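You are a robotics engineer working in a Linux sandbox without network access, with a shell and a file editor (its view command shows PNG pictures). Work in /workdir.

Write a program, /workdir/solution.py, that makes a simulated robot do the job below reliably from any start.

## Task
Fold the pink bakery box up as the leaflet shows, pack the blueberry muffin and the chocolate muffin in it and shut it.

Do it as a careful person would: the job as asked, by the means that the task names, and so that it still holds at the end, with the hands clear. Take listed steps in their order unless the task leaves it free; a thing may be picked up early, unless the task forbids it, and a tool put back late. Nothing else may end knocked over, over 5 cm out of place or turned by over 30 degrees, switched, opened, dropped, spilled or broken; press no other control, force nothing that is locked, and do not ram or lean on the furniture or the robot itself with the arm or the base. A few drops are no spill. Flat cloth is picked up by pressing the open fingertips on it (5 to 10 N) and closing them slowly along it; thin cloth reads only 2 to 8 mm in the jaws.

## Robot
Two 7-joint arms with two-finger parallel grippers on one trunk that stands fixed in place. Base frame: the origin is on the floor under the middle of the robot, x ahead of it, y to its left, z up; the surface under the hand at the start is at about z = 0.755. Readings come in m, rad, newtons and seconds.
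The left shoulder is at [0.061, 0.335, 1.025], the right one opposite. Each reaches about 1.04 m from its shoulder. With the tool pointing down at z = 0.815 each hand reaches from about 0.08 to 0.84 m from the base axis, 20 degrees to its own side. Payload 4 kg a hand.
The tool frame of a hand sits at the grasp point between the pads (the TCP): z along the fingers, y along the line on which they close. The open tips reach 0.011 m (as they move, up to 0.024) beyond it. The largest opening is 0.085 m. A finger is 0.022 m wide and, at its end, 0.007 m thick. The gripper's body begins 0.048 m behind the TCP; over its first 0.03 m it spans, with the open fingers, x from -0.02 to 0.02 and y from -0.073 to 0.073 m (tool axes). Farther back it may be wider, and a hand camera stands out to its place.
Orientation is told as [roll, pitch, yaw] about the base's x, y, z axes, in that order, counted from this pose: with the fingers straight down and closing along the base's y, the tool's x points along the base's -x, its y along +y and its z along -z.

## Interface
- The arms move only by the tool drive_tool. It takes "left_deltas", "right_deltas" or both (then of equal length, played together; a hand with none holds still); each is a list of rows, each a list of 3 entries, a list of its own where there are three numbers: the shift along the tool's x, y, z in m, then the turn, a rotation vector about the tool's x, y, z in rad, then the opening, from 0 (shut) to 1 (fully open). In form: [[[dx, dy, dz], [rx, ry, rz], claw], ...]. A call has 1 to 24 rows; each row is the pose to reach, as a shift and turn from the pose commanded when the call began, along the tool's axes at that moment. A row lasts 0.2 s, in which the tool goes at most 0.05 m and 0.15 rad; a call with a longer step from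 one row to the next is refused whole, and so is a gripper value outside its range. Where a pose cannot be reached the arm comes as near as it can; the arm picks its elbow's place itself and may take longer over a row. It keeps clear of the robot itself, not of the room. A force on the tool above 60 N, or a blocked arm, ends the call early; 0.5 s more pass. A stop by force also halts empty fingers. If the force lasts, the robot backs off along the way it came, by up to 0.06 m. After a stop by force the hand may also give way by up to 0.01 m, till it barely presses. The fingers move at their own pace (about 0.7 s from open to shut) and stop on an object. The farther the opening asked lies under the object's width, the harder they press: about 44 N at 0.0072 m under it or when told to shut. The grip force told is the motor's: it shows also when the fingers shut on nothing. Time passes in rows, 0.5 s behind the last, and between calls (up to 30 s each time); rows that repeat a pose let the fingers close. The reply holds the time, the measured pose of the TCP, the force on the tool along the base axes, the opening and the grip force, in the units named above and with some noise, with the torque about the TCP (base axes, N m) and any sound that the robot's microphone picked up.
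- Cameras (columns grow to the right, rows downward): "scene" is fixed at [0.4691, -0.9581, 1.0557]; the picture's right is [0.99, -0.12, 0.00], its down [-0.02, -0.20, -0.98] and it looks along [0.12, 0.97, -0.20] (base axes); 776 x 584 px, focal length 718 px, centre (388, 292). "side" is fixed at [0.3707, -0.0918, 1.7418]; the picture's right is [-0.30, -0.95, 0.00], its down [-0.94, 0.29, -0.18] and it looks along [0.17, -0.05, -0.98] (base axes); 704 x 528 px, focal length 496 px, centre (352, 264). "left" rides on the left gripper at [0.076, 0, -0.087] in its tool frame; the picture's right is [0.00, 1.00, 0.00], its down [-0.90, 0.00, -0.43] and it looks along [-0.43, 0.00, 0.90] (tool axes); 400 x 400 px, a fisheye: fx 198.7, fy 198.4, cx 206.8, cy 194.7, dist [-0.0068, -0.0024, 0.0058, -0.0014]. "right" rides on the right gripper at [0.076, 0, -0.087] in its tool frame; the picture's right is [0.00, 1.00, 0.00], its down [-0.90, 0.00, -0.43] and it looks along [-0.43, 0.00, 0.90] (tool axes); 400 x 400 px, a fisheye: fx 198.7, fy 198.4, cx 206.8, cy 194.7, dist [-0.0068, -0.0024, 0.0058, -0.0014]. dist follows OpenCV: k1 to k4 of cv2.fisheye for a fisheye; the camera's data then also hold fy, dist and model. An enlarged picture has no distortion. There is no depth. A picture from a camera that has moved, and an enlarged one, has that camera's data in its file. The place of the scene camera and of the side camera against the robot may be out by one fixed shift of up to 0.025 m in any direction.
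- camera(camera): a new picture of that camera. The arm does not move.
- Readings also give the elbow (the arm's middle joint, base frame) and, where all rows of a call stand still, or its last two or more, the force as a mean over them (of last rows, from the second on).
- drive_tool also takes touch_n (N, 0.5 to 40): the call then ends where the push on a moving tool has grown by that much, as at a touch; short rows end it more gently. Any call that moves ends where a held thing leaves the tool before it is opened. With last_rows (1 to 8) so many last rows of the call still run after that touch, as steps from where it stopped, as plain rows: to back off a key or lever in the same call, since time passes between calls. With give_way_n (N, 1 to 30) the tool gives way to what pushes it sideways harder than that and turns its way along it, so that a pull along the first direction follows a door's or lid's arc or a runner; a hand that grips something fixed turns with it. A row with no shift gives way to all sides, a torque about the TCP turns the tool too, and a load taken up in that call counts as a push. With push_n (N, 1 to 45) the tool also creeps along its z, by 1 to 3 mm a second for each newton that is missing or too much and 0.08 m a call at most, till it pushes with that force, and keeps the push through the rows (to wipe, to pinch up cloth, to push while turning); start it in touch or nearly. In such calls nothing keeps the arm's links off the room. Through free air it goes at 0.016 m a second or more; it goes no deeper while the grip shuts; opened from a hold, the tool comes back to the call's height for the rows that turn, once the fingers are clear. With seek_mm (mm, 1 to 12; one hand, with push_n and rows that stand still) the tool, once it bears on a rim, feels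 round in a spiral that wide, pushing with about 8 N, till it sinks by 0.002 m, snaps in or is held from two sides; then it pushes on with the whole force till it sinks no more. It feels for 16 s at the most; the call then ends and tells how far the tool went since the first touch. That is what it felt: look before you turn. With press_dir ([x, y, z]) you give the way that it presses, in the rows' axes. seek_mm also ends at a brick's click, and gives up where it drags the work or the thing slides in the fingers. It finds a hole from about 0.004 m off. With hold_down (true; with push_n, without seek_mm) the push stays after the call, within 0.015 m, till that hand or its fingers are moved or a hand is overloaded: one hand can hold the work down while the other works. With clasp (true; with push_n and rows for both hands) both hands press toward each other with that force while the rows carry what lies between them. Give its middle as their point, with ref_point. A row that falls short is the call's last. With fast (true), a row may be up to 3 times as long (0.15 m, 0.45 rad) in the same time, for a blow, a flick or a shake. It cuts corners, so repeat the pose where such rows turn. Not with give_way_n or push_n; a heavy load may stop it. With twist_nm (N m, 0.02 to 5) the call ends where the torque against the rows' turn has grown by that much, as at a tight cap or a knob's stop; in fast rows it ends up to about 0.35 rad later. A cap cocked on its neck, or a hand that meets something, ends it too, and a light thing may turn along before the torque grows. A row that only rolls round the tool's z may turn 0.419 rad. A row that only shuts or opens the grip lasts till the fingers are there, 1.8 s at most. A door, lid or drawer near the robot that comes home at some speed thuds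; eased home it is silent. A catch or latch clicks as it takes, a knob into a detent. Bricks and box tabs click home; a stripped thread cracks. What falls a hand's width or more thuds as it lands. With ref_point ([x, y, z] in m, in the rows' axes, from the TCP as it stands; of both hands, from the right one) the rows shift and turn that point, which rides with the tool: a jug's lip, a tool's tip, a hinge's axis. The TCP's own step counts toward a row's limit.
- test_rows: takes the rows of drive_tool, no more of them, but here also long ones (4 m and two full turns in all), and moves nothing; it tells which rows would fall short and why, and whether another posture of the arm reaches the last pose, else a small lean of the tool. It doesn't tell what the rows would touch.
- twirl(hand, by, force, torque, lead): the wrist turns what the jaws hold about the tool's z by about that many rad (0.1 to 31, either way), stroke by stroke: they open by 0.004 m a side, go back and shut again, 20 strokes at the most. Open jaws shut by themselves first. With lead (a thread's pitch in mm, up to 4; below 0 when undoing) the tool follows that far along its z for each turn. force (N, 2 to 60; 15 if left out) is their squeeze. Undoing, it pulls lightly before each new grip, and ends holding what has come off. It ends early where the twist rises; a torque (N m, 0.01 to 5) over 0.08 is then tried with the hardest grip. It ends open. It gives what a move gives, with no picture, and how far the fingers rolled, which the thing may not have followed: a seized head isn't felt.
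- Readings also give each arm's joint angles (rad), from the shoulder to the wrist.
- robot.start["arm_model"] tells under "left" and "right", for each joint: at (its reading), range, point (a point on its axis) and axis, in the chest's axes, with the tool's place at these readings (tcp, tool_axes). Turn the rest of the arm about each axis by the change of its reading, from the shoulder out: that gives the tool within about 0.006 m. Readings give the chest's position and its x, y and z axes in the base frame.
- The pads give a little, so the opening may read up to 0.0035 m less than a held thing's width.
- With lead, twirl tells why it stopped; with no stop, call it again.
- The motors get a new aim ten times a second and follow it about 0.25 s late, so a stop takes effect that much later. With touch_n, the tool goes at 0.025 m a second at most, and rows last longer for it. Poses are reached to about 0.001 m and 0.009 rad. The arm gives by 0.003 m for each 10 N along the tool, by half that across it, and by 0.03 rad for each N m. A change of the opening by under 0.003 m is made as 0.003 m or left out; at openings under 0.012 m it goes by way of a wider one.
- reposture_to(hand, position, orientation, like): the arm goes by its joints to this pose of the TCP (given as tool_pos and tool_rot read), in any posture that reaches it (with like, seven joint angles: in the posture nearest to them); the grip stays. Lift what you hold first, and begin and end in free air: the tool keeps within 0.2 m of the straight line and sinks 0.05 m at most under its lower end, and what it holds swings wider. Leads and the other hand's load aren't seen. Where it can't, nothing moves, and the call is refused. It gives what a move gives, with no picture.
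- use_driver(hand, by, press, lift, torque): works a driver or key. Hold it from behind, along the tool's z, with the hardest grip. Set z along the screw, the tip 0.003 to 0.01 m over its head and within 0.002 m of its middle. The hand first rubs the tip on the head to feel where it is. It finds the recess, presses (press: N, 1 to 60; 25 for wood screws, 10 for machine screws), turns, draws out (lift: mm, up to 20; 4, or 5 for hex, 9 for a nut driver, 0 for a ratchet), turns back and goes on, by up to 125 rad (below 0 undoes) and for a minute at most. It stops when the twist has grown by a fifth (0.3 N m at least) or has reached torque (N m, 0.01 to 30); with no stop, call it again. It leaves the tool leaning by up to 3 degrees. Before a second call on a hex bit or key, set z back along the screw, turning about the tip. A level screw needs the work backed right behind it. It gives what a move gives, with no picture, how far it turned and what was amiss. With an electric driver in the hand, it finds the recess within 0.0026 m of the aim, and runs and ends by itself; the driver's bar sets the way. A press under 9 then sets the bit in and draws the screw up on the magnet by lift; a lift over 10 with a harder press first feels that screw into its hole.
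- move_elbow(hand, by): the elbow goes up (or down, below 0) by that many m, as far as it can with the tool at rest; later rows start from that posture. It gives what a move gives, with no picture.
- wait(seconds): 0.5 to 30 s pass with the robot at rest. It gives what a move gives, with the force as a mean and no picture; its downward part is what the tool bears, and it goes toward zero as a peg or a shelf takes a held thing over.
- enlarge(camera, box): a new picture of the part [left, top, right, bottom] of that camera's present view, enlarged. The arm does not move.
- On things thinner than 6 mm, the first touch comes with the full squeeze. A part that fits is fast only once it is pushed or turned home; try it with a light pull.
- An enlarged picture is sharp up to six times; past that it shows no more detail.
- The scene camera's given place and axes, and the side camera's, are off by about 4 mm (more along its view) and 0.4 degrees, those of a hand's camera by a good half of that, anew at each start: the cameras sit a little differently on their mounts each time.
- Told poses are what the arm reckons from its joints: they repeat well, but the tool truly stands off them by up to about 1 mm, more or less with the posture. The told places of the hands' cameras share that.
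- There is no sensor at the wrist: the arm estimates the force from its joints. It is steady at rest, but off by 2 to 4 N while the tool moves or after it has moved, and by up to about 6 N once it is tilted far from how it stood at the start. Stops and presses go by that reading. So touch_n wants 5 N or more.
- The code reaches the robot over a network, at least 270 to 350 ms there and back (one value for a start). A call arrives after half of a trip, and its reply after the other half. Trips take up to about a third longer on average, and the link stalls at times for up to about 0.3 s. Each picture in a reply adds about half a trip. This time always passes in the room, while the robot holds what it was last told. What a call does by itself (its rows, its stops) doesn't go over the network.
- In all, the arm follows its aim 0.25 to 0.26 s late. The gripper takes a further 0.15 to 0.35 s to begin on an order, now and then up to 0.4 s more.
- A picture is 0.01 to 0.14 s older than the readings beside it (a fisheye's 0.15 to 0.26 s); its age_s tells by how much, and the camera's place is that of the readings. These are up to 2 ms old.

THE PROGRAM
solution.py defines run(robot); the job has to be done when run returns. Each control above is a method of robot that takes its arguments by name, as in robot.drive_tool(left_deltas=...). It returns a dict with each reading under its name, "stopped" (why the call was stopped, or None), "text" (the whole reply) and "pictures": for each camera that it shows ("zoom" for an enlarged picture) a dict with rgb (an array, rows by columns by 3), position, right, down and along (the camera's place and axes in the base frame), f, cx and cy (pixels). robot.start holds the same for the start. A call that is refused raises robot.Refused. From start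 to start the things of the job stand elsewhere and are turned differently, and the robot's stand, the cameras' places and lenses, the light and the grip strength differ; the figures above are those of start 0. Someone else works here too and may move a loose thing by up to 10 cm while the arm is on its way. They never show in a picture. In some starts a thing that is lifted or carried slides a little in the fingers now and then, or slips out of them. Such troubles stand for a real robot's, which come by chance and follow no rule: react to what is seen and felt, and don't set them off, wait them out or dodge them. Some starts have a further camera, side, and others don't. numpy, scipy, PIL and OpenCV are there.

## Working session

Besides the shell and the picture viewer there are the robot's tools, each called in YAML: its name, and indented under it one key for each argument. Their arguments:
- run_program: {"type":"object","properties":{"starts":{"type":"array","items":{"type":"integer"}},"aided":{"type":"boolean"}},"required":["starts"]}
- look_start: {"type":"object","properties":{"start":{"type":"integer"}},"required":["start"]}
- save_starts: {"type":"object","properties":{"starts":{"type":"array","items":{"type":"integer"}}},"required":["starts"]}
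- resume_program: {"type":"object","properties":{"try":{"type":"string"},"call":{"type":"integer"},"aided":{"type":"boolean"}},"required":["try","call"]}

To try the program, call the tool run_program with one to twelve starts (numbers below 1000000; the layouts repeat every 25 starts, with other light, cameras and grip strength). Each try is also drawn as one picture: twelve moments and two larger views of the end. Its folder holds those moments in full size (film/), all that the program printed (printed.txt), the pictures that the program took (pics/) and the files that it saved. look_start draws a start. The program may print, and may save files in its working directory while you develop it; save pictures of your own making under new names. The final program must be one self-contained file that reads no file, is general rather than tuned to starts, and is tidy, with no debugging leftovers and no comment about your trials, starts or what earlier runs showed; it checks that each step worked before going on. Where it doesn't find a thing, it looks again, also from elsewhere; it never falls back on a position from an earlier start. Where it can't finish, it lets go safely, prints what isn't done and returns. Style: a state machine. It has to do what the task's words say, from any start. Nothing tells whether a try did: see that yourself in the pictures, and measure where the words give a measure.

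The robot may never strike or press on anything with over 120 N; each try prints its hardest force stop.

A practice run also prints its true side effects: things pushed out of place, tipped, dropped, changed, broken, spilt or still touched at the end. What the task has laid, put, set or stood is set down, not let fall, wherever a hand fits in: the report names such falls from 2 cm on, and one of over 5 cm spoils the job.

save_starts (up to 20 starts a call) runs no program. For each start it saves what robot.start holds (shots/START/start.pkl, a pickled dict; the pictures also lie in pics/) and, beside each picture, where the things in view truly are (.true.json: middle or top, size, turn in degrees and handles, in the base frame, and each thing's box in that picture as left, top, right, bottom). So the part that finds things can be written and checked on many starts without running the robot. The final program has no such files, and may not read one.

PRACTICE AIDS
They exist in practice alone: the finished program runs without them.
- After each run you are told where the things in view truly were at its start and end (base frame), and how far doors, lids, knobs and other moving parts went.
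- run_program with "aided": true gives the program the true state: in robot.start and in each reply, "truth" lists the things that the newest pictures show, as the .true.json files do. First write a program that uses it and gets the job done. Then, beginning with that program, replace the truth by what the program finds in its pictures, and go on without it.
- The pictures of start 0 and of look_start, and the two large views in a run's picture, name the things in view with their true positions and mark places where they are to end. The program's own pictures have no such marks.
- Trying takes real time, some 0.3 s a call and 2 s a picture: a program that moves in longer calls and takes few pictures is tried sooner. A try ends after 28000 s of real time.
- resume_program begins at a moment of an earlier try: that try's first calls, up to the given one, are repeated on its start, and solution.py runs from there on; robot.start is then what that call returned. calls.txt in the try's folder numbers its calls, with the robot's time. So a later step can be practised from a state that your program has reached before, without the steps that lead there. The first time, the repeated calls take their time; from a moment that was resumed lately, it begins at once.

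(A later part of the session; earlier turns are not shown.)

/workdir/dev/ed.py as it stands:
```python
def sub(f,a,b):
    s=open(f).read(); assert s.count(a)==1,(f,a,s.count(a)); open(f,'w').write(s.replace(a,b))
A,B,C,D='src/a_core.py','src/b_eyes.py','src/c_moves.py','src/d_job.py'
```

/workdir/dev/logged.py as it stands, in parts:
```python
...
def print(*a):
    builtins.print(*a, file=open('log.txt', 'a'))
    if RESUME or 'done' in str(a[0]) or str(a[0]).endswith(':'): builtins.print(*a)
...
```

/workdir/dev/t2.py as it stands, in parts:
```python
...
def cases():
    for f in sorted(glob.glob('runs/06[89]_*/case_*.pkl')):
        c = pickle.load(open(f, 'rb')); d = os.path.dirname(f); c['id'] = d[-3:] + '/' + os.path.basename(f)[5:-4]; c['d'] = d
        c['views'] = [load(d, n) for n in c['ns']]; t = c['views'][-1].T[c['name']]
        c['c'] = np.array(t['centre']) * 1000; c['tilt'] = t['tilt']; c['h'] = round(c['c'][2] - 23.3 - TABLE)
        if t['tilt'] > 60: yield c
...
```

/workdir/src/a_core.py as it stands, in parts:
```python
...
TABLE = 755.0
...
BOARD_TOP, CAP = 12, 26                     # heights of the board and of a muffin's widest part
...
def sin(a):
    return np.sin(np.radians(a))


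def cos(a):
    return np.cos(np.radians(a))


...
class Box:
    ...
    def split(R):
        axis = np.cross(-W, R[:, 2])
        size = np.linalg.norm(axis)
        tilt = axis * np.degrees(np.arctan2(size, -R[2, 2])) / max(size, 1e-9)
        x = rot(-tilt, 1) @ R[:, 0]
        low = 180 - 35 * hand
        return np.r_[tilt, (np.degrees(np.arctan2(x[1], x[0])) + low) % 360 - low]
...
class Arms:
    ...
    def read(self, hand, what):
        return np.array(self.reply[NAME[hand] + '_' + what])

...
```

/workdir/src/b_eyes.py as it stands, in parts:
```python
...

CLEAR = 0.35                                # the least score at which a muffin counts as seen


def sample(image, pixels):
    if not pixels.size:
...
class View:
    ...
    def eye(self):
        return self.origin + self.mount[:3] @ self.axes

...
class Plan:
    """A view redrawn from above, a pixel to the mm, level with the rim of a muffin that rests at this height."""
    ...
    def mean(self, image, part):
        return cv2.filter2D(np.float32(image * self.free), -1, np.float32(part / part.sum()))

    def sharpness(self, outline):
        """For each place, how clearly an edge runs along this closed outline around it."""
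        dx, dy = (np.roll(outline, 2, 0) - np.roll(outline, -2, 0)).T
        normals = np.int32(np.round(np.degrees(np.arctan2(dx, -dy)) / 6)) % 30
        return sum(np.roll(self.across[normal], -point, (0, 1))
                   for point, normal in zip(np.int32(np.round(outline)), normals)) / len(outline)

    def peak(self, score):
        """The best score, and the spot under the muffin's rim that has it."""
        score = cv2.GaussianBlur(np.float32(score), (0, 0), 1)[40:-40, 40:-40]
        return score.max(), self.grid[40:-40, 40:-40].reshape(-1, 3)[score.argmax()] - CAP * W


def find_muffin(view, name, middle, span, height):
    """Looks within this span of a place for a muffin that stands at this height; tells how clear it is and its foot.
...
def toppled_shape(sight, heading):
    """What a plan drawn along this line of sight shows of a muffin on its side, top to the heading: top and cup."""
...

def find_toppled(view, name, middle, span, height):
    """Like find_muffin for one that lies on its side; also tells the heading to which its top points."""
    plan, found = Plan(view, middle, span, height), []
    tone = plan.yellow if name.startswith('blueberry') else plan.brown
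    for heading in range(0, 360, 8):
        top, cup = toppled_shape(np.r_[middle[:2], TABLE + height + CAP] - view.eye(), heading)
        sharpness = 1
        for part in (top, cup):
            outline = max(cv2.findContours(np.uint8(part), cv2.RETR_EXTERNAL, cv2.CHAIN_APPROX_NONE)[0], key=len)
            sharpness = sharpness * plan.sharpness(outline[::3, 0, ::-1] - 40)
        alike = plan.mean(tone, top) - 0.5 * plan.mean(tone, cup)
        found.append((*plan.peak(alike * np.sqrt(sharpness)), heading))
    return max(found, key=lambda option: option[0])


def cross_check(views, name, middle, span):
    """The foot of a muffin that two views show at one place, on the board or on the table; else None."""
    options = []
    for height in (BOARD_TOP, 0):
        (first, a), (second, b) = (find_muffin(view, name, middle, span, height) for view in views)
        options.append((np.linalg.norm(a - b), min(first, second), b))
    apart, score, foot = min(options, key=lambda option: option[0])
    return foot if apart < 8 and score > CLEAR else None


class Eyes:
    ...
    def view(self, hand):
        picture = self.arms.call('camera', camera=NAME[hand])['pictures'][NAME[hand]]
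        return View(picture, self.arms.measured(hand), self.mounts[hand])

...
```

View /workdir/pics/cases.png

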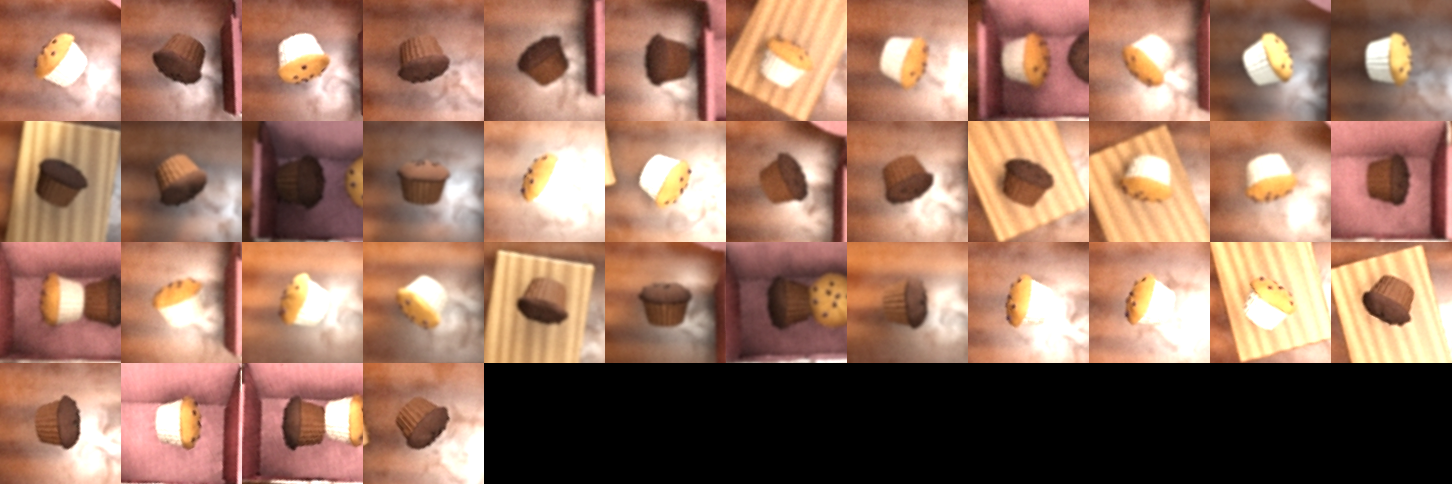

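```bash
cd /workdir && cat > dev/ed4.py <<'EOF'
from ed import *
s = open(B).read()
a, b = s.index('def find_toppled('), s.index('def cross_check(')
new = '''def find_toppled(view, name, middle, span, height):
    """Like find_muffin for one that lies on its side; also tells the heading to which its top points."""
    plan, found = Plan(view, middle, span, height), []
    tones = [np.exp(-np.sum(((plan.colour - colour) / (0.9, 0.25, 0.35)) ** 2, -1)) for colour in TOP_AND_CUP[name]]
    for heading in range(0, 360, 8):
        top, cup = toppled_shape(np.r_[middle[:2], TABLE + height + CAP] - view.eye(), heading)
        around = np.subtract(*(cv2.dilate(np.uint8(top | cup), np.ones((size, size))) for size in (15, 5)))
        score = 1
        for part, other, tone in ((top, cup, tones[0]), (cup, top, tones[1])):
            outline = max(cv2.findContours(np.uint8(part), cv2.RETR_EXTERNAL, cv2.CHAIN_APPROX_NONE)[0], key=len)
            alike = plan.mean(tone, part) - K[0] * plan.mean(tone, around) - K[1] * plan.mean(tone, other)
            score = score * np.maximum(alike, 0) * plan.sharpness(outline[::3, 0, ::-1] - 40) ** K[2]
        found.append((*plan.peak(np.sqrt(score)), heading))
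    return max(found, key=lambda option: option[0])


'''
open(B, 'w').write(s[:a] + new + s[b:])
sub(B, "counts as seen\n", """counts as seen
TOP_AND_CUP = {'blueberry muffin': ((5.0, -0.44, 0.8), (5.4, -0.06, 0.13)),       # light, pinkness and warmth
               'chocolate muffin': ((4.1, 0.08, 0.55), (4.3, -0.06, 0.73))}
""")
EOF
PYTHONPATH=dev python3 dev/ed4.py; nproc; cat > dev/t3.py <<'EOF'
import sys; args = sys.argv[1:]
src = open('dev/t2.py').read().split("if __name__")[0]; exec(src)
from multiprocessing import Pool
cv2.setNumThreads(1)
CS = list(cases())
def one(a):
    global K
    i, K = a; c = CS[i]; out = []; inbox = c['heading'] is None
    mid = c['c'][:2] + (0 if inbox else 6 * np.array([cos(c['heading']), sin(c['heading'])]))
    other = [n for n in TOP_AND_CUP if n != c['name']][0]
    for k, v in enumerate(c['views'][:3]):
        off = np.abs(v.eye()[:2] - mid).max()
        s, p, h = find_toppled(v, c['name'], v.eye(), 100, 6)
        if off < 90: out.append(('wide', c['id'], c['name'][:4], inbox, s, np.linalg.norm(p[:2] - mid), 0))
        t = v.T[other]
        if t['tilt'] < 30:
            s, p, h = find_toppled(v, other, v.eye(), 100, 6); out.append(('neg', c['id'], other[:4], np.linalg.norm(p[:2] - np.array(t['centre'][:2]) * 1000) < 30, s, 0, 0))
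        if k < 2:
            s, p, h = find_toppled(v, c['name'], mid + (4, -3), 25, c['h'])
            out.append(('near', c['id'], c['name'][:4], inbox, s, np.linalg.norm(p[:2] - mid), 0 if inbox else abs((h - c['heading'] + 180) % 360 - 180)))
            s, p = find_muffin(v, c['name'], mid, 25, c['h']); out.append(('up', c['id'], c['name'][:4], inbox, s, 0, 0))
    return out
for K in eval(args[0]):
    with Pool() as P: R = sum(P.map(one, [(i, K) for i in range(len(CS))]), [])
    print('K', K)
    for kind in ('wide', 'near', 'neg', 'up'):
        for name in ('blue', 'choc'):
            for flag in (False, True):
                r = np.array([x[4:] for x in R if x[0] == kind and x[2] == name and x[3] == flag], float)
                if not len(r): continue
                line = f'  {kind} {name} {flag} n={len(r)} score {np.array2string(np.percentile(r[:, 0], (0, 10, 50, 90, 100)), precision=2)}'
                if kind in ('wide', 'near'): line += f' pos {np.percentile(r[:, 1], (50, 90, 100))} head {np.percentile(r[:, 2], (50, 90, 100))}'
                if kind != 'up' or len(args) > 1: print(line)
EOF
time python3 dev/t3.py "[(0.5,0.25,1)]" up
```

```text
2
K (0.5, 0.25, 1)
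  wide blue False n=50 score [0.27 0.37 0.51 0.61 0.66] pos [1.5 2.9 4.3] head [0. 0. 0.]
  wide blue True n=9 score [0.42 0.46 0.55 0.57 0.61] pos [5.7 7.  7.3] head [0. 0. 0.]
  wide choc False n=46 score [0.2  0.24 0.35 0.43 0.48] pos [1.6 2.7 4.9] head [0. 0. 0.]
  wide choc True n=12 score [0.22 0.26 0.36 0.44 0.47] pos [6.  6.9 7. ] head [0. 0. 0.]
  near blue False n=34 score [0.36 0.47 0.56 0.64 0.67] pos [1.4 2.2 3. ] head [2.6 4.1 6.2]
  near blue True n=6 score [0.48 0.49 0.53 0.65 0.65] pos [5.5 7.4 7.6] head [0. 0. 0.]
  near choc False n=32 score [0.21 0.24 0.34 0.44 0.48] pos [1.4 2.2 3.2] head [2.4 4.3 7. ]
  near choc True n=8 score [0.26 0.27 0.42 0.46 0.46] pos [6. 7. 7.] head [0. 0. 0.]
  neg blue False n=45 score [0.02 0.03 0.06 0.12 0.13]
  neg blue True n=3 score [0.05 0.05 0.05 0.09 0.1 ]
  neg choc False n=41 score [0.12 0.13 0.16 0.2  0.2 ]
  neg choc True n=7 score [0.2  0.21 0.22 0.23 0.23]
  up blue False n=34 score [0.01 0.03 0.06 0.16 0.29]
  up blue True n=6 score [0.   0.02 0.04 0.06 0.07]
  up choc False n=32 score [0.2  0.22 0.27 0.36 0.42]
  up choc True n=8 score [0.27 0.27 0.34 0.49 0.53]
real	2m20.277s
user	4m34.529s
sys	0m1.576s
```

```bash
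cd /workdir && sed -i "s/for name in ('blue', 'choc'):/for name in ('choc', 'blue'):/" dev/t3.py && time python3 dev/t3.py "[(0.5,0.25,2),(1.0,0.25,1),(0.7,0.0,2)]" | grep -v "blue True\|wide blue"
```

```text
K (0.5, 0.25, 2)
  wide choc False n=46 score [0.12 0.15 0.25 0.35 0.4 ] pos [1.5 2.7 4.9] head [0. 0. 0.]
  wide choc True n=12 score [0.15 0.18 0.24 0.33 0.38] pos [6.  6.9 7. ] head [0. 0. 0.]
  near choc False n=32 score [0.13 0.15 0.25 0.36 0.39] pos [1.4 2.2 3.2] head [2.5 5.1 7. ]
  near choc True n=8 score [0.18 0.19 0.31 0.37 0.37] pos [6. 7. 7.] head [0. 0. 0.]
  near blue False n=34 score [0.26 0.38 0.5  0.61 0.64] pos [1.4 2.2 3. ] head [2.6 4.8 6.2]
  neg choc False n=40 score [0.05 0.06 0.07 0.09 0.1 ]
  neg choc True n=8 score [0.08 0.11 0.14 0.15 0.15]
  neg blue False n=43 score [0.01 0.01 0.03 0.05 0.07]
K (1.0, 0.25, 1)
  wide choc False n=46 score [0.04 0.09 0.28 0.36 0.41] pos [  2.1   7.7 181.2] head [0. 0. 0.]
  wide choc True n=12 score [0.2  0.24 0.32 0.4  0.45] pos [5.8 6.9 7. ] head [0. 0. 0.]
  near choc False n=32 score [0.02 0.06 0.23 0.36 0.39] pos [ 1.2  3.1 26.1] head [  2.5   5.5 139.8]
  near choc True n=8 score [0.24 0.25 0.38 0.44 0.44] pos [6. 7. 7.] head [0. 0. 0.]
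  near blue False n=34 score [0.14 0.35 0.48 0.61 0.64] pos [1.4 2.2 7.6] head [2.6 5.  6.2]
  neg choc False n=41 score [0.03 0.05 0.08 0.1  0.14]
  neg choc True n=7 score [0.1  0.1  0.13 0.21 0.21]
  neg blue False n=45 score [0.01 0.02 0.04 0.07 0.1 ]
K (0.7, 0.0, 2)
  wide choc False n=46 score [0.12 0.15 0.28 0.4  0.47] pos [1.5 2.7 5.3] head [0. 0. 0.]
  wide choc True n=12 score [0.19 0.22 0.28 0.39 0.43] pos [6.  6.9 7. ] head [0. 0. 0.]
  near choc False n=32 score [0.13 0.16 0.29 0.4  0.44] pos [1.4 2.2 3.2] head [2.5 5.1 7. ]
  near choc True n=8 score [0.23 0.24 0.36 0.43 0.43] pos [6. 7. 7.] head [0. 0. 0.]
  near blue False n=34 score [0.21 0.35 0.47 0.6  0.64] pos [1.4 2.2 3. ] head [2.6 4.8 6.2]
  neg choc False n=39 score [0.05 0.06 0.08 0.11 0.12]
  neg choc True n=9 score [0.09 0.1  0.18 0.2  0.2 ]
  neg blue False n=43 score [0.01 0.01 0.03 0.05 0.07]
real	8m4.408s
user	15m46.009s
sys	0m4.256s
```

```bash
cd /workdir && ls && wc -l src/*.py && cat src/d_job.py
```

```text
__pycache__
ck_back.pkl
ck_drag.pkl
ck_ear.pkl
ck_end.pkl
ck_front.pkl
ck_hold.pkl
ck_pinch.pkl
ck_prelift.pkl
ck_release.pkl
ck_roll.pkl
ck_scoop.pkl
dev
edge.py
final_067.py
geo.py
lg.sh
mk.sh
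mont.py
pics
rect0.py
runs
shots
show_true.py
solution.py
src
src_bak_049
src_bak_057
src_bak_059
src_bak_063
src_bak_065
src_bak_067
start0
summ.py
t.py
top.py
top2.py
top3.py
  247 src/a_core.py
  450 src/b_eyes.py
  449 src/c_moves.py
  250 src/d_job.py
 1396 total


# ---------------------------------------------------------------- the job

MUFFINS = 'blueberry muffin', 'chocolate muffin'
SURVEY = {LEFT: ((540, 120, 1010), [-0.14, 0.85, -1.28, 1.22, 0.8, 1.6, 2.17]),
          RIGHT: ((540, -300, 1010), [-0.59, 0.8, -1.36, 1.38, 0.78, 1.55, 2.45])}
SURVEY_SHIFTS = (0, 0, 0), (-70, -40, 40), (60, 40, 0), (-120, 0, 80), (0, -80, 60), (0, 0, 100)
LOOKOUTS = (85, 200), (85, 100), (85, 290), (190, 150), (40, 30), (40, -40)      # from the table's edge, and y
ENDS = {-1: ' front ear', 1: ' back ear'}
BOARD = 110, 55                             # half the length and width of the board that the muffins stand on
ATTEMPTS = 6


def board_under(muffins):
    """The board, whose u runs along the row of muffins toward the robot's right."""
    a, b = sorted(muffins.values(), key=lambda muffin: -muffin[1])
    return Box(*(a + b)[:2] / 2, np.degrees(np.arctan2(b[1] - a[1], b[0] - a[0])))


def clearance(box, board):
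    """How far the flat blank lies from the board; below 0 where the board lies on it."""
    beyond = np.abs(board.local(box.point(RIM))[:, :2]) - BOARD
    return (np.linalg.norm(np.maximum(beyond, 0), axis=1) + np.minimum(beyond.max(1), 0)).min()


class Job:
    """A state machine: after each state it looks, and goes on with the first part of the job that is not done."""

    def __init__(self, robot):
        self.arms = Arms(robot)
        self.hands, self.eyes = Hands(self.arms), Eyes(self.arms)
        self.edge, self.slope, self.goal, self.lost = None, None, None, False
        self.muffins, self.packed, self.latched = {}, {}, set()
        self.expected, self.attempts = {}, Counter()

    def run(self):
        state = self.next_state()
        while state and self.attempts[state] < ATTEMPTS:
            self.attempts[state] += 1
            if not self.attempt(getattr(self, state[0]), *state[1:]):
                self.attempt(self.hands.retreat)
            if self.goal:
                self.look()
            state = self.next_state()
        if self.goal:
            self.attempt(self.hands.stand_back)
        self.report(state)

    def report(self, state):
        undone = [f'the {NAME[hand]} wall has not clicked home' for hand in NAME if hand not in self.latched]
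        undone += [f'the {name} is not packed' for name in MUFFINS if name not in self.packed]
        if state:
            undone.append('the box is not shut; gave up at the step ' + state[0])
        print('not done: ' + '; '.join(undone) if undone else 'done')

    def attempt(self, step, *arguments):
        try:
            step(*arguments)
            return True
        except Trouble as trouble:
            print(step.__name__ + ':', trouble)
            return False

    def look(self):
        box = self.eyes.track(self.hands.box, self.expected)
        self.lost = box is None
        if box:
            self.hands.box, self.expected = box, {}

    def missing(self):
        return [name for name in MUFFINS if name not in self.muffins and name not in self.packed]

    def next_state(self):
        if not self.goal:
            return 'survey',
        if self.lost:
            return 'look_again',
        box = self.hands.box
        folds, begun = box.folds, any(map(box.rolled, NAME))
        if not begun and folds['floor'] + folds['back'] < 10:
            if not self.attempts['place',] and clearance(box, board_under(self.muffins)) < 0:
                return 'pull_free',
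            astray = np.abs([box.x - self.goal.x, box.y - self.goal.y, box.yaw - self.goal.yaw]) > (8, 20, 5)
            return ('place',) if astray.any() else ('lift_lid',)
        if not begun and folds['back'] < 52:
            return 'fold_back',
        if not begun and folds['front'] < 65:
            return 'fold_front',
        for hand in (LEFT, RIGHT):
            if not box.rolled(hand) and any(folds[NAME[hand] + ear] < 75 for ear in ENDS.values()):
                return 'fold_ears', hand
        if not begun and folds['back'] > 70 and self.attempts['lean_back',] < 2:
            return 'lean_back',
        for hand in (RIGHT, LEFT):
            if not box.rolled(hand):
                return 'fold_side', hand
            if hand not in self.latched and self.attempts['latch', hand] < 3:
                return 'latch', hand
        if self.missing():
            return 'seek',
        waiting = [name for name in MUFFINS if name not in self.packed]
        if waiting:
            return 'pack', min(waiting, key=lambda name: np.linalg.norm(self.muffins[name] - box.c))
        if folds['lid'] < 60:
            if folds['tuck'] < 45 or folds['left wing'] < 85:
                return 'fold_far_flaps',
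            return ('fold_near_wing',) if folds['right wing'] < 85 else ('shut',)
        if folds['lid'] < 80 or folds['front'] < 85 or not self.eyes.lid_flush(box):
            return 'press_home',

    def survey(self):
        """Finds the blank and the muffins, and picks a free place at the table's edge to work at."""
        shift = SURVEY_SHIFTS[self.attempts['survey',] - 1]
        for hand, (place, joints) in SURVEY.items():
            self.arms.reposture(hand, Pose(np.add(place, shift), attitude(), OPEN), joints)
        box, (self.edge, self.slope) = self.eyes.find_blank()
        self.search_table()
        beside_board = min(muffin[1] for muffin in self.muffins.values()) - 330
        self.hands.box, self.goal = box, self.at_edge(min(-190, beside_board), 715)
        self.hands.stand_back()

    def at_edge(self, y, reach):
        """The box square to the table's edge at this y, or as near to it as this reach of the left arm allows."""
        y = max(y, 300 - np.sqrt(reach ** 2 - (self.edge + 20) ** 2))
        return Box(self.edge + self.slope * y + 78, y, -90 - np.degrees(self.slope))

    def view_from(self, spot, height):
        self.hands.hover(spot, height)
        return self.eyes.view(LEFT)

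    def search_table(self):
        """Looks from one place after another; a muffin is found once a second look, aimed at it, agrees."""
        for ahead, y in LOOKOUTS:
            if not self.missing():
                return
            first = self.view_from(np.array([self.edge + ahead, y, TABLE]), 200)
            for name in self.missing():
                score, guess = find_muffin(first, name, (self.edge + 220, y), 200, BOARD_TOP)
                if score > CLEAR:
                    foot = cross_check([first, self.view_from(guess + (-50, 40, 0), 200)], name, guess, 40)
                    if foot is not None:
                        self.muffins[name] = foot
        if self.missing():
            raise Trouble('not in sight: ' + ', '.join(self.missing()))

    def look_again(self):
        """Looks at the box from higher up, with all its creases in doubt."""
        self.hands.stand_back()
        self.expected = {**self.hands.box.folds, **self.expected}
        self.look()
        self.hands.park()

    def pull_free(self):
        box, board = self.hands.box, board_under(self.muffins)
        away, distance = unit(box.c - board.c)[:2], 20
        while clearance(Box(*box.c[:2] + distance * away, box.yaw), board) < 20:
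            distance += 5
        end = max((board.point((u, 0, 0)) for u in (-88, 88)), key=lambda point: np.linalg.norm(point - box.c))
        self.hands.pull_free(Box(*end[:2], board.yaw), distance * away)

    def place(self):
        self.hands.slide(self.goal)

    def lift_lid(self):
        self.expected = {'floor': 31, 'back': 0}
        self.hands.lift_lid()

    def fold_back(self):
        self.expected = {'floor': 0, 'back': 84, 'left back ear': -6, 'right back ear': -6}
        self.hands.fold_back()

    def fold_front(self):
        self.expected = {'front': 86, 'left front ear': -11, 'right front ear': -11}
        self.hands.fold_front()

    def fold_ears(self, hand):
        ends = [end for end, ear in ENDS.items() if self.hands.box.folds[NAME[hand] + ear] < 75]
        self.expected = {NAME[hand] + ENDS[end]: 92 for end in ends}
        self.hands.fold_ears(hand, ends)

    def lean_back(self):
        self.expected = {'back': 63}
        self.hands.lean_back()

    def fold_side(self, hand):
        self.listen(self.hands.fold_side, hand)

    def latch(self, hand):
        self.listen(self.hands.latch, hand)

    def listen(self, move, hand):
        """Plays a move that ends with a side wall's tab clicking home."""
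        self.expected = {'front': 90, **{NAME[hand] + part: 90 for part in (' outer', ' top', ' inner')}}
        self.arms.clicked = False
        try:
            move(hand)
        finally:
            if self.arms.clicked:
                self.latched.add(hand)
                self.hands.box, self.expected = self.hands.box.folded(self.expected), {}

    def pack(self, name):
        """Looks at the muffin from two places close by and puts it in the free half of the box."""
        guess = self.muffins.pop(name)
        first = self.view_from(guess + 70 * V, 120)
        score, guess = find_muffin(first, name, guess, 120, guess[2] - TABLE)
        if score < CLEAR:
            raise Trouble('the muffin is no longer there')
        foot = cross_check([first, self.view_from(guess, 85)], name, guess, 30)
        if foot is None:
            raise Trouble('the muffin is no longer there')
        self.hands.pack(foot, -29 * np.sign(sum(self.packed.values())) or 29)

    def seek(self):
        """Sees which muffins stand in the box, and searches the table for any other whose place is not known."""
        box, self.packed = self.hands.box, {}
        for u in (40, 65):
            self.hands.peer(u)
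            view = self.eyes.view(LEFT)
            for name in MUFFINS:
                score, foot = find_muffin(view, name, box.c, 52, 2 * HALF)
                if score > CLEAR and abs(box.local(foot)[1]) < DEPTH:
                    self.packed[name] = box.local(foot)[0]
            if not self.missing():
                break
        self.hands.park()
        self.search_table()
        self.hands.park()
        del self.attempts['seek',]

    def fold_far_flaps(self):
        self.expected = {'back': 88, 'lid': 4, 'tuck': 65, 'left wing': 96}
        self.hands.fold_far_flaps(self.at_edge(self.goal.y, 685))

    def fold_near_wing(self):
        self.expected = {'tuck': self.hands.box.folds['tuck'], 'right wing': 96}
        self.hands.fold_near_wing()

    def shut(self):
        self.expected = {'back': 90, 'lid': 91, 'tuck': 88, 'front': 88}
        self.hands.shut()

    def press_home(self):
        self.expected = {'lid': 91, 'front': 88}
        self.hands.press_home()


def run(robot):
    Job(robot).run()
```

```bash
cd /workdir && cat src/a_core.py && cat mk.sh && cat dev/ed.py && cat dev/logged.py
```

```text
"""Folds the pink bakery box, packs the two muffins in it and shuts it.

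Lengths are in mm and angles in degrees. The box's own axes are u (to its right), v (to its back) and
w (up), from the middle of its floor. A hand's poses are written for the right hand and mirrored for the
left one, so u always grows toward that hand's own side.
"""
import re
from collections import Counter, namedtuple

import cv2
import numpy as np
from scipy.spatial.transform import Rotation

TABLE = 755.0
LEFT, RIGHT = -1, 1
NAME = {LEFT: 'left', RIGHT: 'right'}
BOARD_TOP, CAP = 12, 26                     # heights of the board and of a muffin's widest part
TOPPLED = 73                                # how far a muffin on its side is tipped
OPEN = 85.3
U, V, W = np.eye(3)
Pose = namedtuple('Pose', 'p R gap step', defaults=[45.0])


class Trouble(Exception):
    """A step did not go as planned."""


# ---------------------------------------------------------------- geometry

def sin(a):
    return np.sin(np.radians(a))


def cos(a):
    return np.cos(np.radians(a))


def rot(axis, degrees):
    return Rotation.from_rotvec(np.radians(degrees) * np.asarray(axis, float)).as_matrix()


def turn(A, B):
    return Rotation.from_matrix(A.T @ B).as_rotvec()


def backward(a):
    """The direction that rises from the table toward the back by this angle."""
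    return np.array([0, cos(a), sin(a)])


def outward(a):
    """The direction that rises from the table toward the side by this angle."""
    return np.array([cos(a), 0, sin(a)])


def arc(u, v, radius, first, last, count):
    return [(u + radius * cos(a), v + radius * sin(a)) for a in np.linspace(first, last, count)]


HALF = 0.8                                  # half the card's thickness
DEPTH, WIDTH, WALL, LID = 43.5, 75.8, 61.9, 84.6
Panel = namedtuple('Panel', 'parent crease axis outline')


def blank():
    """The flat blank: each panel's parent, a point and the direction of its crease, and its outline."""
    def whole(half):
        return half + [(-u, v) for u, v in half[::-1]]
    ear = [(73.5, 45.7), (108.5, 45.7), (112.7, 50), (112.7, 88), (88, 103.2), (73.5, 104.2)]
    wing = [(67.6, 107.5), (76, 108.7), (85, 111.7), (94, 116.7), (103, 123.7), (112, 132.7),
            (121.5, 143.5), (121.5, 166.5), (67.6, 185.5)]
    panels = {
        'floor': Panel(None, (0, DEPTH), -U, whole([(WIDTH, -DEPTH), (WIDTH, DEPTH)])),
        'front': Panel('floor', (0, -DEPTH), -U, whole(arc(0, -105, 10.5, 75, 0, 4) + [(73.5, -105), (73.5, -DEPTH)])),
        'back': Panel('floor', (0, DEPTH), U, whole([(73.5, DEPTH), (73.5, 105.4)])),
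        'lid': Panel('back', (0, 105.4), U, whole([(67.6, 105.4), (67.6, 190)])),
        'tuck': Panel('lid', (0, 190), U, whole([(63.5, 190)] + arc(43.5, 226, 20, 0, 90, 5)))}
    for side, name in NAME.items():
        for part, parent, outline in (
                (' front ear', 'front', [(u, -v) for u, v in ear[::-1]]),
                (' back ear', 'back', ear),
                (' wing', 'lid', wing),
                (' outer', 'floor', [(WIDTH, -44.5), (137.7, -44.5), (137.7, 44.5), (WIDTH, 44.5)]),
                (' top', name + ' outer', [(137.7, -41.5), (142.6, -41.3), (142.6, 41.3), (137.7, 41.5)]),
                (' inner', name + ' top', [(142.6, -41.3), (203.2, -38.4), (203.2, 38.4), (142.6, 41.3)])):
            panels[name + part] = Panel(parent, (side * outline[0][0], 0), -side * V,
                                        [(side * u, v) for u, v in outline[::side]])
    return panels


PANELS = blank()


class Box:
    """Where the box stands and how far each crease is folded; the floor's and the back's count from the table."""

    def __init__(self, x, y, yaw, folds=None):
        self.x, self.y, self.yaw = x, y, yaw
        self.c, self.R = np.array([x, y, TABLE]), rot(W, yaw)
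        self.folds = {**dict.fromkeys(PANELS, 0.0), **(folds or {})}

    def folded(self, folds):
        return Box(self.x, self.y, self.yaw, {**self.folds, **folds})

    def rolled(self, hand):
        outer, top, inner = (self.folds[NAME[hand] + part] for part in (' outer', ' top', ' inner'))
        return outer > 80 and top + inner > 165

    def point(self, uvw):
        return self.c + np.asarray(uvw, float) @ self.R.T

    def local(self, xyz):
        return (xyz - self.c) @ self.R

    def pose(self, hand, tip, R, gap=0, step=45.0):
        """The hand's pose with its fingertips at tip; step is the most that it goes in one row."""
        mirror = np.diag([hand, 1, 1])
        R = self.R @ mirror @ R @ np.diag([1, hand, 1])
        return Pose(self.point(mirror @ tip) - tip_length(gap) * R[:, 2], R, gap, step)

    def frames(self):
        """For each panel the turn and shift that take its points from the flat blank into the room."""
        frames = {None: (self.R, self.c + HALF * W)}
        for name, panel in PANELS.items():
            R, shift = frames[panel.parent]
            angle = self.folds[name] + (self.folds['floor'] if name == 'back' else 0)
            fold, crease = rot(panel.axis, angle), np.array([*panel.crease, 0])
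            frames[name] = R @ fold, shift + R @ (crease - fold @ crease)
        return frames


def tip_length(gap):
    """How far the fingertips reach beyond the grasp point at this opening."""
    return np.sqrt(57.5 ** 2 - (gap / 2 - 5.7) ** 2) - 33.6


def attitude(out=0, front=0, camera=180):
    """A hand that leans out to its side and to the front; its camera is outside at 0 and in front at 270."""
    return rot(U, front) @ rot(V, out) @ rot(W, camera) @ np.diag([1.0, -1, -1])


FINGER = np.array([(side * x, y, z) for x, y, z in ((11, 0, 0), (11, 7, 0), (7.5, 13.5, -6)) for side in (-1, 1)])


def clear_of(point, normal, R, sides=(-1, 1)):
    """Where the fingertip is when these fingers just bear on the panel through point."""
    corners = np.vstack([FINGER * (1, side, 1) for side in sides]) @ R.T
    return point + normal * (HALF - (corners @ normal).min())


# ---------------------------------------------------------------- the arms

def blend(A, B, share, hand):
    """An attitude between A and B, rolling the way round that the wrist allows."""
    def split(R):
        axis = np.cross(-W, R[:, 2])
        size = np.linalg.norm(axis)
        tilt = axis * np.degrees(np.arctan2(size, -R[2, 2])) / max(size, 1e-9)
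        x = rot(-tilt, 1) @ R[:, 0]
        low = 180 - 35 * hand
        return np.r_[tilt, (np.degrees(np.arctan2(x[1], x[0])) + low) % 360 - low]
    mix = split(A) + share * (split(B) - split(A))
    return rot(mix[:3], 1) @ attitude(camera=mix[3])


class Arms:
    """Drives both hands through lists of poses and keeps the newest readings."""

    def __init__(self, robot):
        self.robot, self.reply, self.clicked = robot, robot.start, False
        self.aim = {hand: self.measured(hand) for hand in NAME}

    def read(self, hand, what):
        return np.array(self.reply[NAME[hand] + '_' + what])

    def measured(self, hand):
        R = Rotation.from_euler('xyz', self.read(hand, 'tool_rot')).as_matrix() @ attitude()
        return Pose(1000 * self.read(hand, 'tool_pos'), R, min(OPEN, 1000 * float(self.read(hand, 'width'))))

    def call(self, name, **arguments):
        try:
            reply = getattr(self.robot, name)(**arguments)
        except self.robot.Refused as refusal:
            raise Trouble(str(refusal))
        self.reply = {**self.reply, **reply}
        self.clicked |= bool(re.search('heard:.*click', reply['text']))
        return reply

    def reposture(self, hand, pose, joints):
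        angles = Rotation.from_matrix(pose.R @ attitude().T).as_euler('xyz')
        stopped = self.call('reposture_to', hand=NAME[hand], position=(pose.p / 1000).tolist(),
                            orientation=angles.tolist(), like=joints)['stopped']
        self.aim[hand] = self.measured(hand) if stopped else pose._replace(gap=self.aim[hand].gap)

    def rows(self, ways):
        """Cuts the ways into rows, so that both hands reach their n-th poses together."""
        rows = {hand: [] for hand in ways}
        here = {hand: self.aim[hand] for hand in ways}
        for i in range(max(map(len, ways.values()))):
            goal = {hand: way[min(i, len(way) - 1)] for hand, way in ways.items()}
            count = 1
            for hand, b in goal.items():
                a = here[hand]
                turns = [blend(a.R, b.R, f, hand) for f in np.linspace(0, 1, 9)]
                angle = 8 * max(np.linalg.norm(turn(P, Q)) for P, Q in zip(turns, turns[1:]))
                count = max(count, np.linalg.norm(b.p - a.p) / b.step, angle / 0.14, abs(b.gap - a.gap) / 25)
            count = int(np.ceil(count))
            for hand, b in goal.items():
                a = here[hand]
                rows[hand] += [Pose(a.p + f * (b.p - a.p), blend(a.R, b.R, f, hand), a.gap + f * (b.gap - a.gap))
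                               for f in np.arange(1, count + 1) / count]
            here = goal
        return rows

    def go(self, ways, check=None, **options):
        """Plays the ways; a hand that is stopped or falls short raises Trouble. A lost hold calls check and goes on."""
        rows = self.rows({hand: way if isinstance(way, list) else [way] for hand, way in ways.items()})
        while any(rows.values()):
            deltas = {}
            for hand, way in rows.items():
                a = self.aim[hand]
                deltas[NAME[hand] + '_deltas'] = [
                    [(a.R.T @ (b.p - a.p) / 1000).tolist(), turn(a.R, b.R).tolist(), float(np.clip(b.gap / OPEN, 0, 1))]
                    for b in way[:24]]
            reply = self.call('drive_tool', **deltas, **options)
            row = re.search(r'stopped in row (\d+)', reply['text'])
            done = int(row.group(1)) if row else 24
            reached = {hand: way[:done][-1] for hand, way in rows.items()}
            for hand, pose in reached.items():
                here = self.measured(hand)
                short = NAME[hand] + ' hand out of reach' in reply['text'] and np.linalg.norm(here.p - pose.p) > 2
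                self.aim[hand] = here._replace(gap=pose.gap) if reply['stopped'] or short else pose
            if reply['stopped'] and 'left the tool' not in reply['stopped']:
                raise Trouble(reply['stopped'])
            if reply['stopped']:
                if check:
                    check()
                rows = self.rows({hand: way[done - 1:] if done < len(way) else way[-1:] for hand, way in rows.items()})
            elif any(np.linalg.norm(self.aim[hand].p - pose.p) > 12 for hand, pose in reached.items()):
                raise Trouble('a hand fell short')
            else:
                rows = {hand: way[24:] for hand, way in rows.items()}

    def grip(self, hand, gap):
        """Moves only the fingers, waits for them and tells the opening that they reach."""
        self.go({hand: [self.aim[hand]._replace(gap=gap)] * 4})
        return self.measured(hand).gap
#!/bin/bash
cd /workdir; cat "$@" > solution.py; python3 -m py_compile solution.py
def sub(f,a,b):
    s=open(f).read(); assert s.count(a)==1,(f,a,s.count(a)); open(f,'w').write(s.replace(a,b))
A,B,C,D='src/a_core.py','src/b_eyes.py','src/c_moves.py','src/d_job.py'

import pickle, sys, time, builtins
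np.set_printoptions(precision=1, suppress=True, linewidth=200)
RESUME = None
def print(*a):
    builtins.print(*a, file=open('log.txt', 'a'))
    if RESUME or 'done' in str(a[0]) or str(a[0]).endswith(':'): builtins.print(*a)
def short(n):
    return n.replace('pink bakery box ', '').replace('wall top', 'top').replace(' wall', '').replace('lid wing', 'wing').replace('tuck flap', 'tuck')
def ab(n): return ''.join(w[0] for w in n.split()) if ' ' in n else n[:3]
class Spy:
    def __init__(s, robot):
        s.r = robot; s.start = robot.start; s.n = 0; s.T = {}; s.fresh = {}; s.Refused = robot.Refused; s.note(robot.start)
    def note(s, r):
        for t in r.get('truth') or []: s.T[short(t['name'])] = s.fresh[short(t['name'])] = t
    def __getattr__(s, name):
        def f(**k):
            r = getattr(s.r, name)(**k); s.n += 1; s.note(r); s.last = r
            if 'left_joint angles' in r and name == 'drive_tool': open('joints.txt', 'a').write(f"{s.n} {r['left_joint angles']} {r['right_joint angles']} {r['left_elbow']} {r['right_elbow']} {r['left_contact_force']} {r['right_contact_force']} W {r['left_width']} {r['left_grasp_force']} {r['right_width']} {r['right_grasp_force']}\n")
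            if name == 'reposture_to' and s.n > 3: print('   reposture', s.n, k['hand'], r[k['hand'] + '_joint angles'])
            ex = [l[:200] for l in r['text'].split('\n') if l and not re.match(r'(left|right)_(tool_|contact|ft_|mean|width|grasp|joint|elbow)|chest|time_s', l) and 'joints allow' not in l]
            if ex and name not in ('camera', 'enlarge'): print('  TXT', s.n, ex)
            return r
        return f
def tbox(T):
    t = T['pink bakery box']; tilt = t.get('tilt', 0); c = np.array(t['centre']) * 1000 - rot(W, t['yaw']) @ V * DEPTH * (1 - cos(tilt))
    return Box(c[0], c[1], t['yaw'], {'floor': tilt, **{n: t['now'] - tilt * (n == 'back') for n, t in T.items() if 'now' in t}})
_view, _track, _find, _cross = Eyes.view, Eyes.track, find_muffin, cross_check
def view(s, hand):
    v = _view(s, hand); spy = s.arms.robot; v.n = spy.n
    pickle.dump(dict(pic=spy.last['pictures'][NAME[hand]], hand=hand, pose=tuple(s.arms.measured(hand)), mount=s.mounts[hand].copy(), T=spy.T), open('view_%03d.pkl' % spy.n, 'wb'))
    s.seen = getattr(s, 'seen', [])[-1:] + [v]
    return v
def track(s, box, expected):
    spy = s.arms.robot; spy.fresh = {}; t0 = time.process_time(); b = _track(s, box, expected)
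    pickle.dump(dict(prior=(box.x, box.y, box.yaw, box.folds), expected=expected, found=b and (b.x, b.y, b.yaw, b.folds), mounts=s.mounts), open('track_%03d.pkl' % spy.n, 'wb'))
    if b is None: print(f'[{spy.n}] LOST', s.state); return b
    print(f"[{spy.n}] t={s.arms.reply['time_s']:.0f}", *s.state, np.array([b.x, b.y, b.yaw]), box.local(b.c)[:2], f'ag={agreement(b, s.seen):.2f}', ' '.join(f'{ab(n)}={a:.0f}' for n, a in b.folds.items() if abs(a - box.folds[n]) > 1.5 or n in expected), f'({time.process_time() - t0:.0f}s)')
    if 'pink bakery box' in spy.T:
        tb = tbox(spy.T); print('        err', np.r_[tb.local(b.c)[:2], b.yaw - tb.yaw], ' '.join(f'{ab(k)}={b.folds[k]:.0f}/{tb.folds[k]:.0f}' for k in PANELS if abs(b.folds[k] - tb.folds[k]) > 4 and k in spy.fresh))
    return b
def find_muffin(v, name, middle, span, height):
    sc, p = _find(v, name, middle, span, height)
    if height not in (0, 12) or span == 120: print('    ', v.n, name[:4], f'{sc:.2f}', p)
    FOUND.append(f'{sc:.2f} {p[:2]}'); return sc, p
FOUND = []
def cross_check(views, name, middle, span):
    FOUND.clear(); p = _cross(views, name, middle, span); print('    ', views[1].n, name[:4], p, '<-', *FOUND); return p
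Eyes.view, Eyes.track = view, track
class DevJob(Job):
    def next_state(s):
        st = s.eyes.state = Job.next_state(s); b = s.hands.box
        if s.goal: pickle.dump(dict(aim={h: tuple(p) for h, p in s.arms.aim.items()}, box=(b.x, b.y, b.yaw, b.folds), goal=(s.goal.x, s.goal.y, s.goal.yaw), mounts=s.eyes.mounts, T=s.arms.robot.T,
                         job={k: getattr(s, k) for k in ('edge', 'slope', 'muffins', 'packed', 'latched', 'attempts')}), open('ck_%d.pkl' % s.arms.robot.n, 'wb'))
        return st
def run(robot):
    DevJob(Spy(robot)).run()
def resumed(robot, ck):
    global RESUME
    RESUME = ck; j = DevJob(Spy(robot)); d = pickle.load(open('/workdir/runs/%s/ck_%d.pkl' % ck, 'rb'))
    j.arms.aim = {h: Pose(*p) for h, p in d['aim'].items()}; j.hands.box = Box(*d['box']); j.goal = Box(*d['goal']); j.eyes.mounts = d['mounts']; j.eyes.state = ('resumed',)
    j.slope = np.radians(-90 - j.goal.yaw); j.__dict__.update(d['job']); j.arms.robot.T = d['T']; j.arms.robot.n = ck[1]; j.eyes.blanks = [None]
    def report(tag='', names=None, cam=None):
        s = j.arms.robot; s.fresh = {}; j.arms.call('camera', camera=cam or 'scene'); b = tbox(s.T)
        print(f'[{s.n}]', tag, j.hands.box.local(b.c)[:2], b.yaw, ' '.join(f"{ab(n)}={t['now']:.0f}" for n, t in sorted(s.fresh.items()) if 'now' in t and (not names or ab(n) in names.split())),
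              'F', *[j.arms.read(h, 'contact_force') for h in NAME], 'gap', *[round(j.arms.measured(h).gap, 1) for h in NAME])
    return j, report
```

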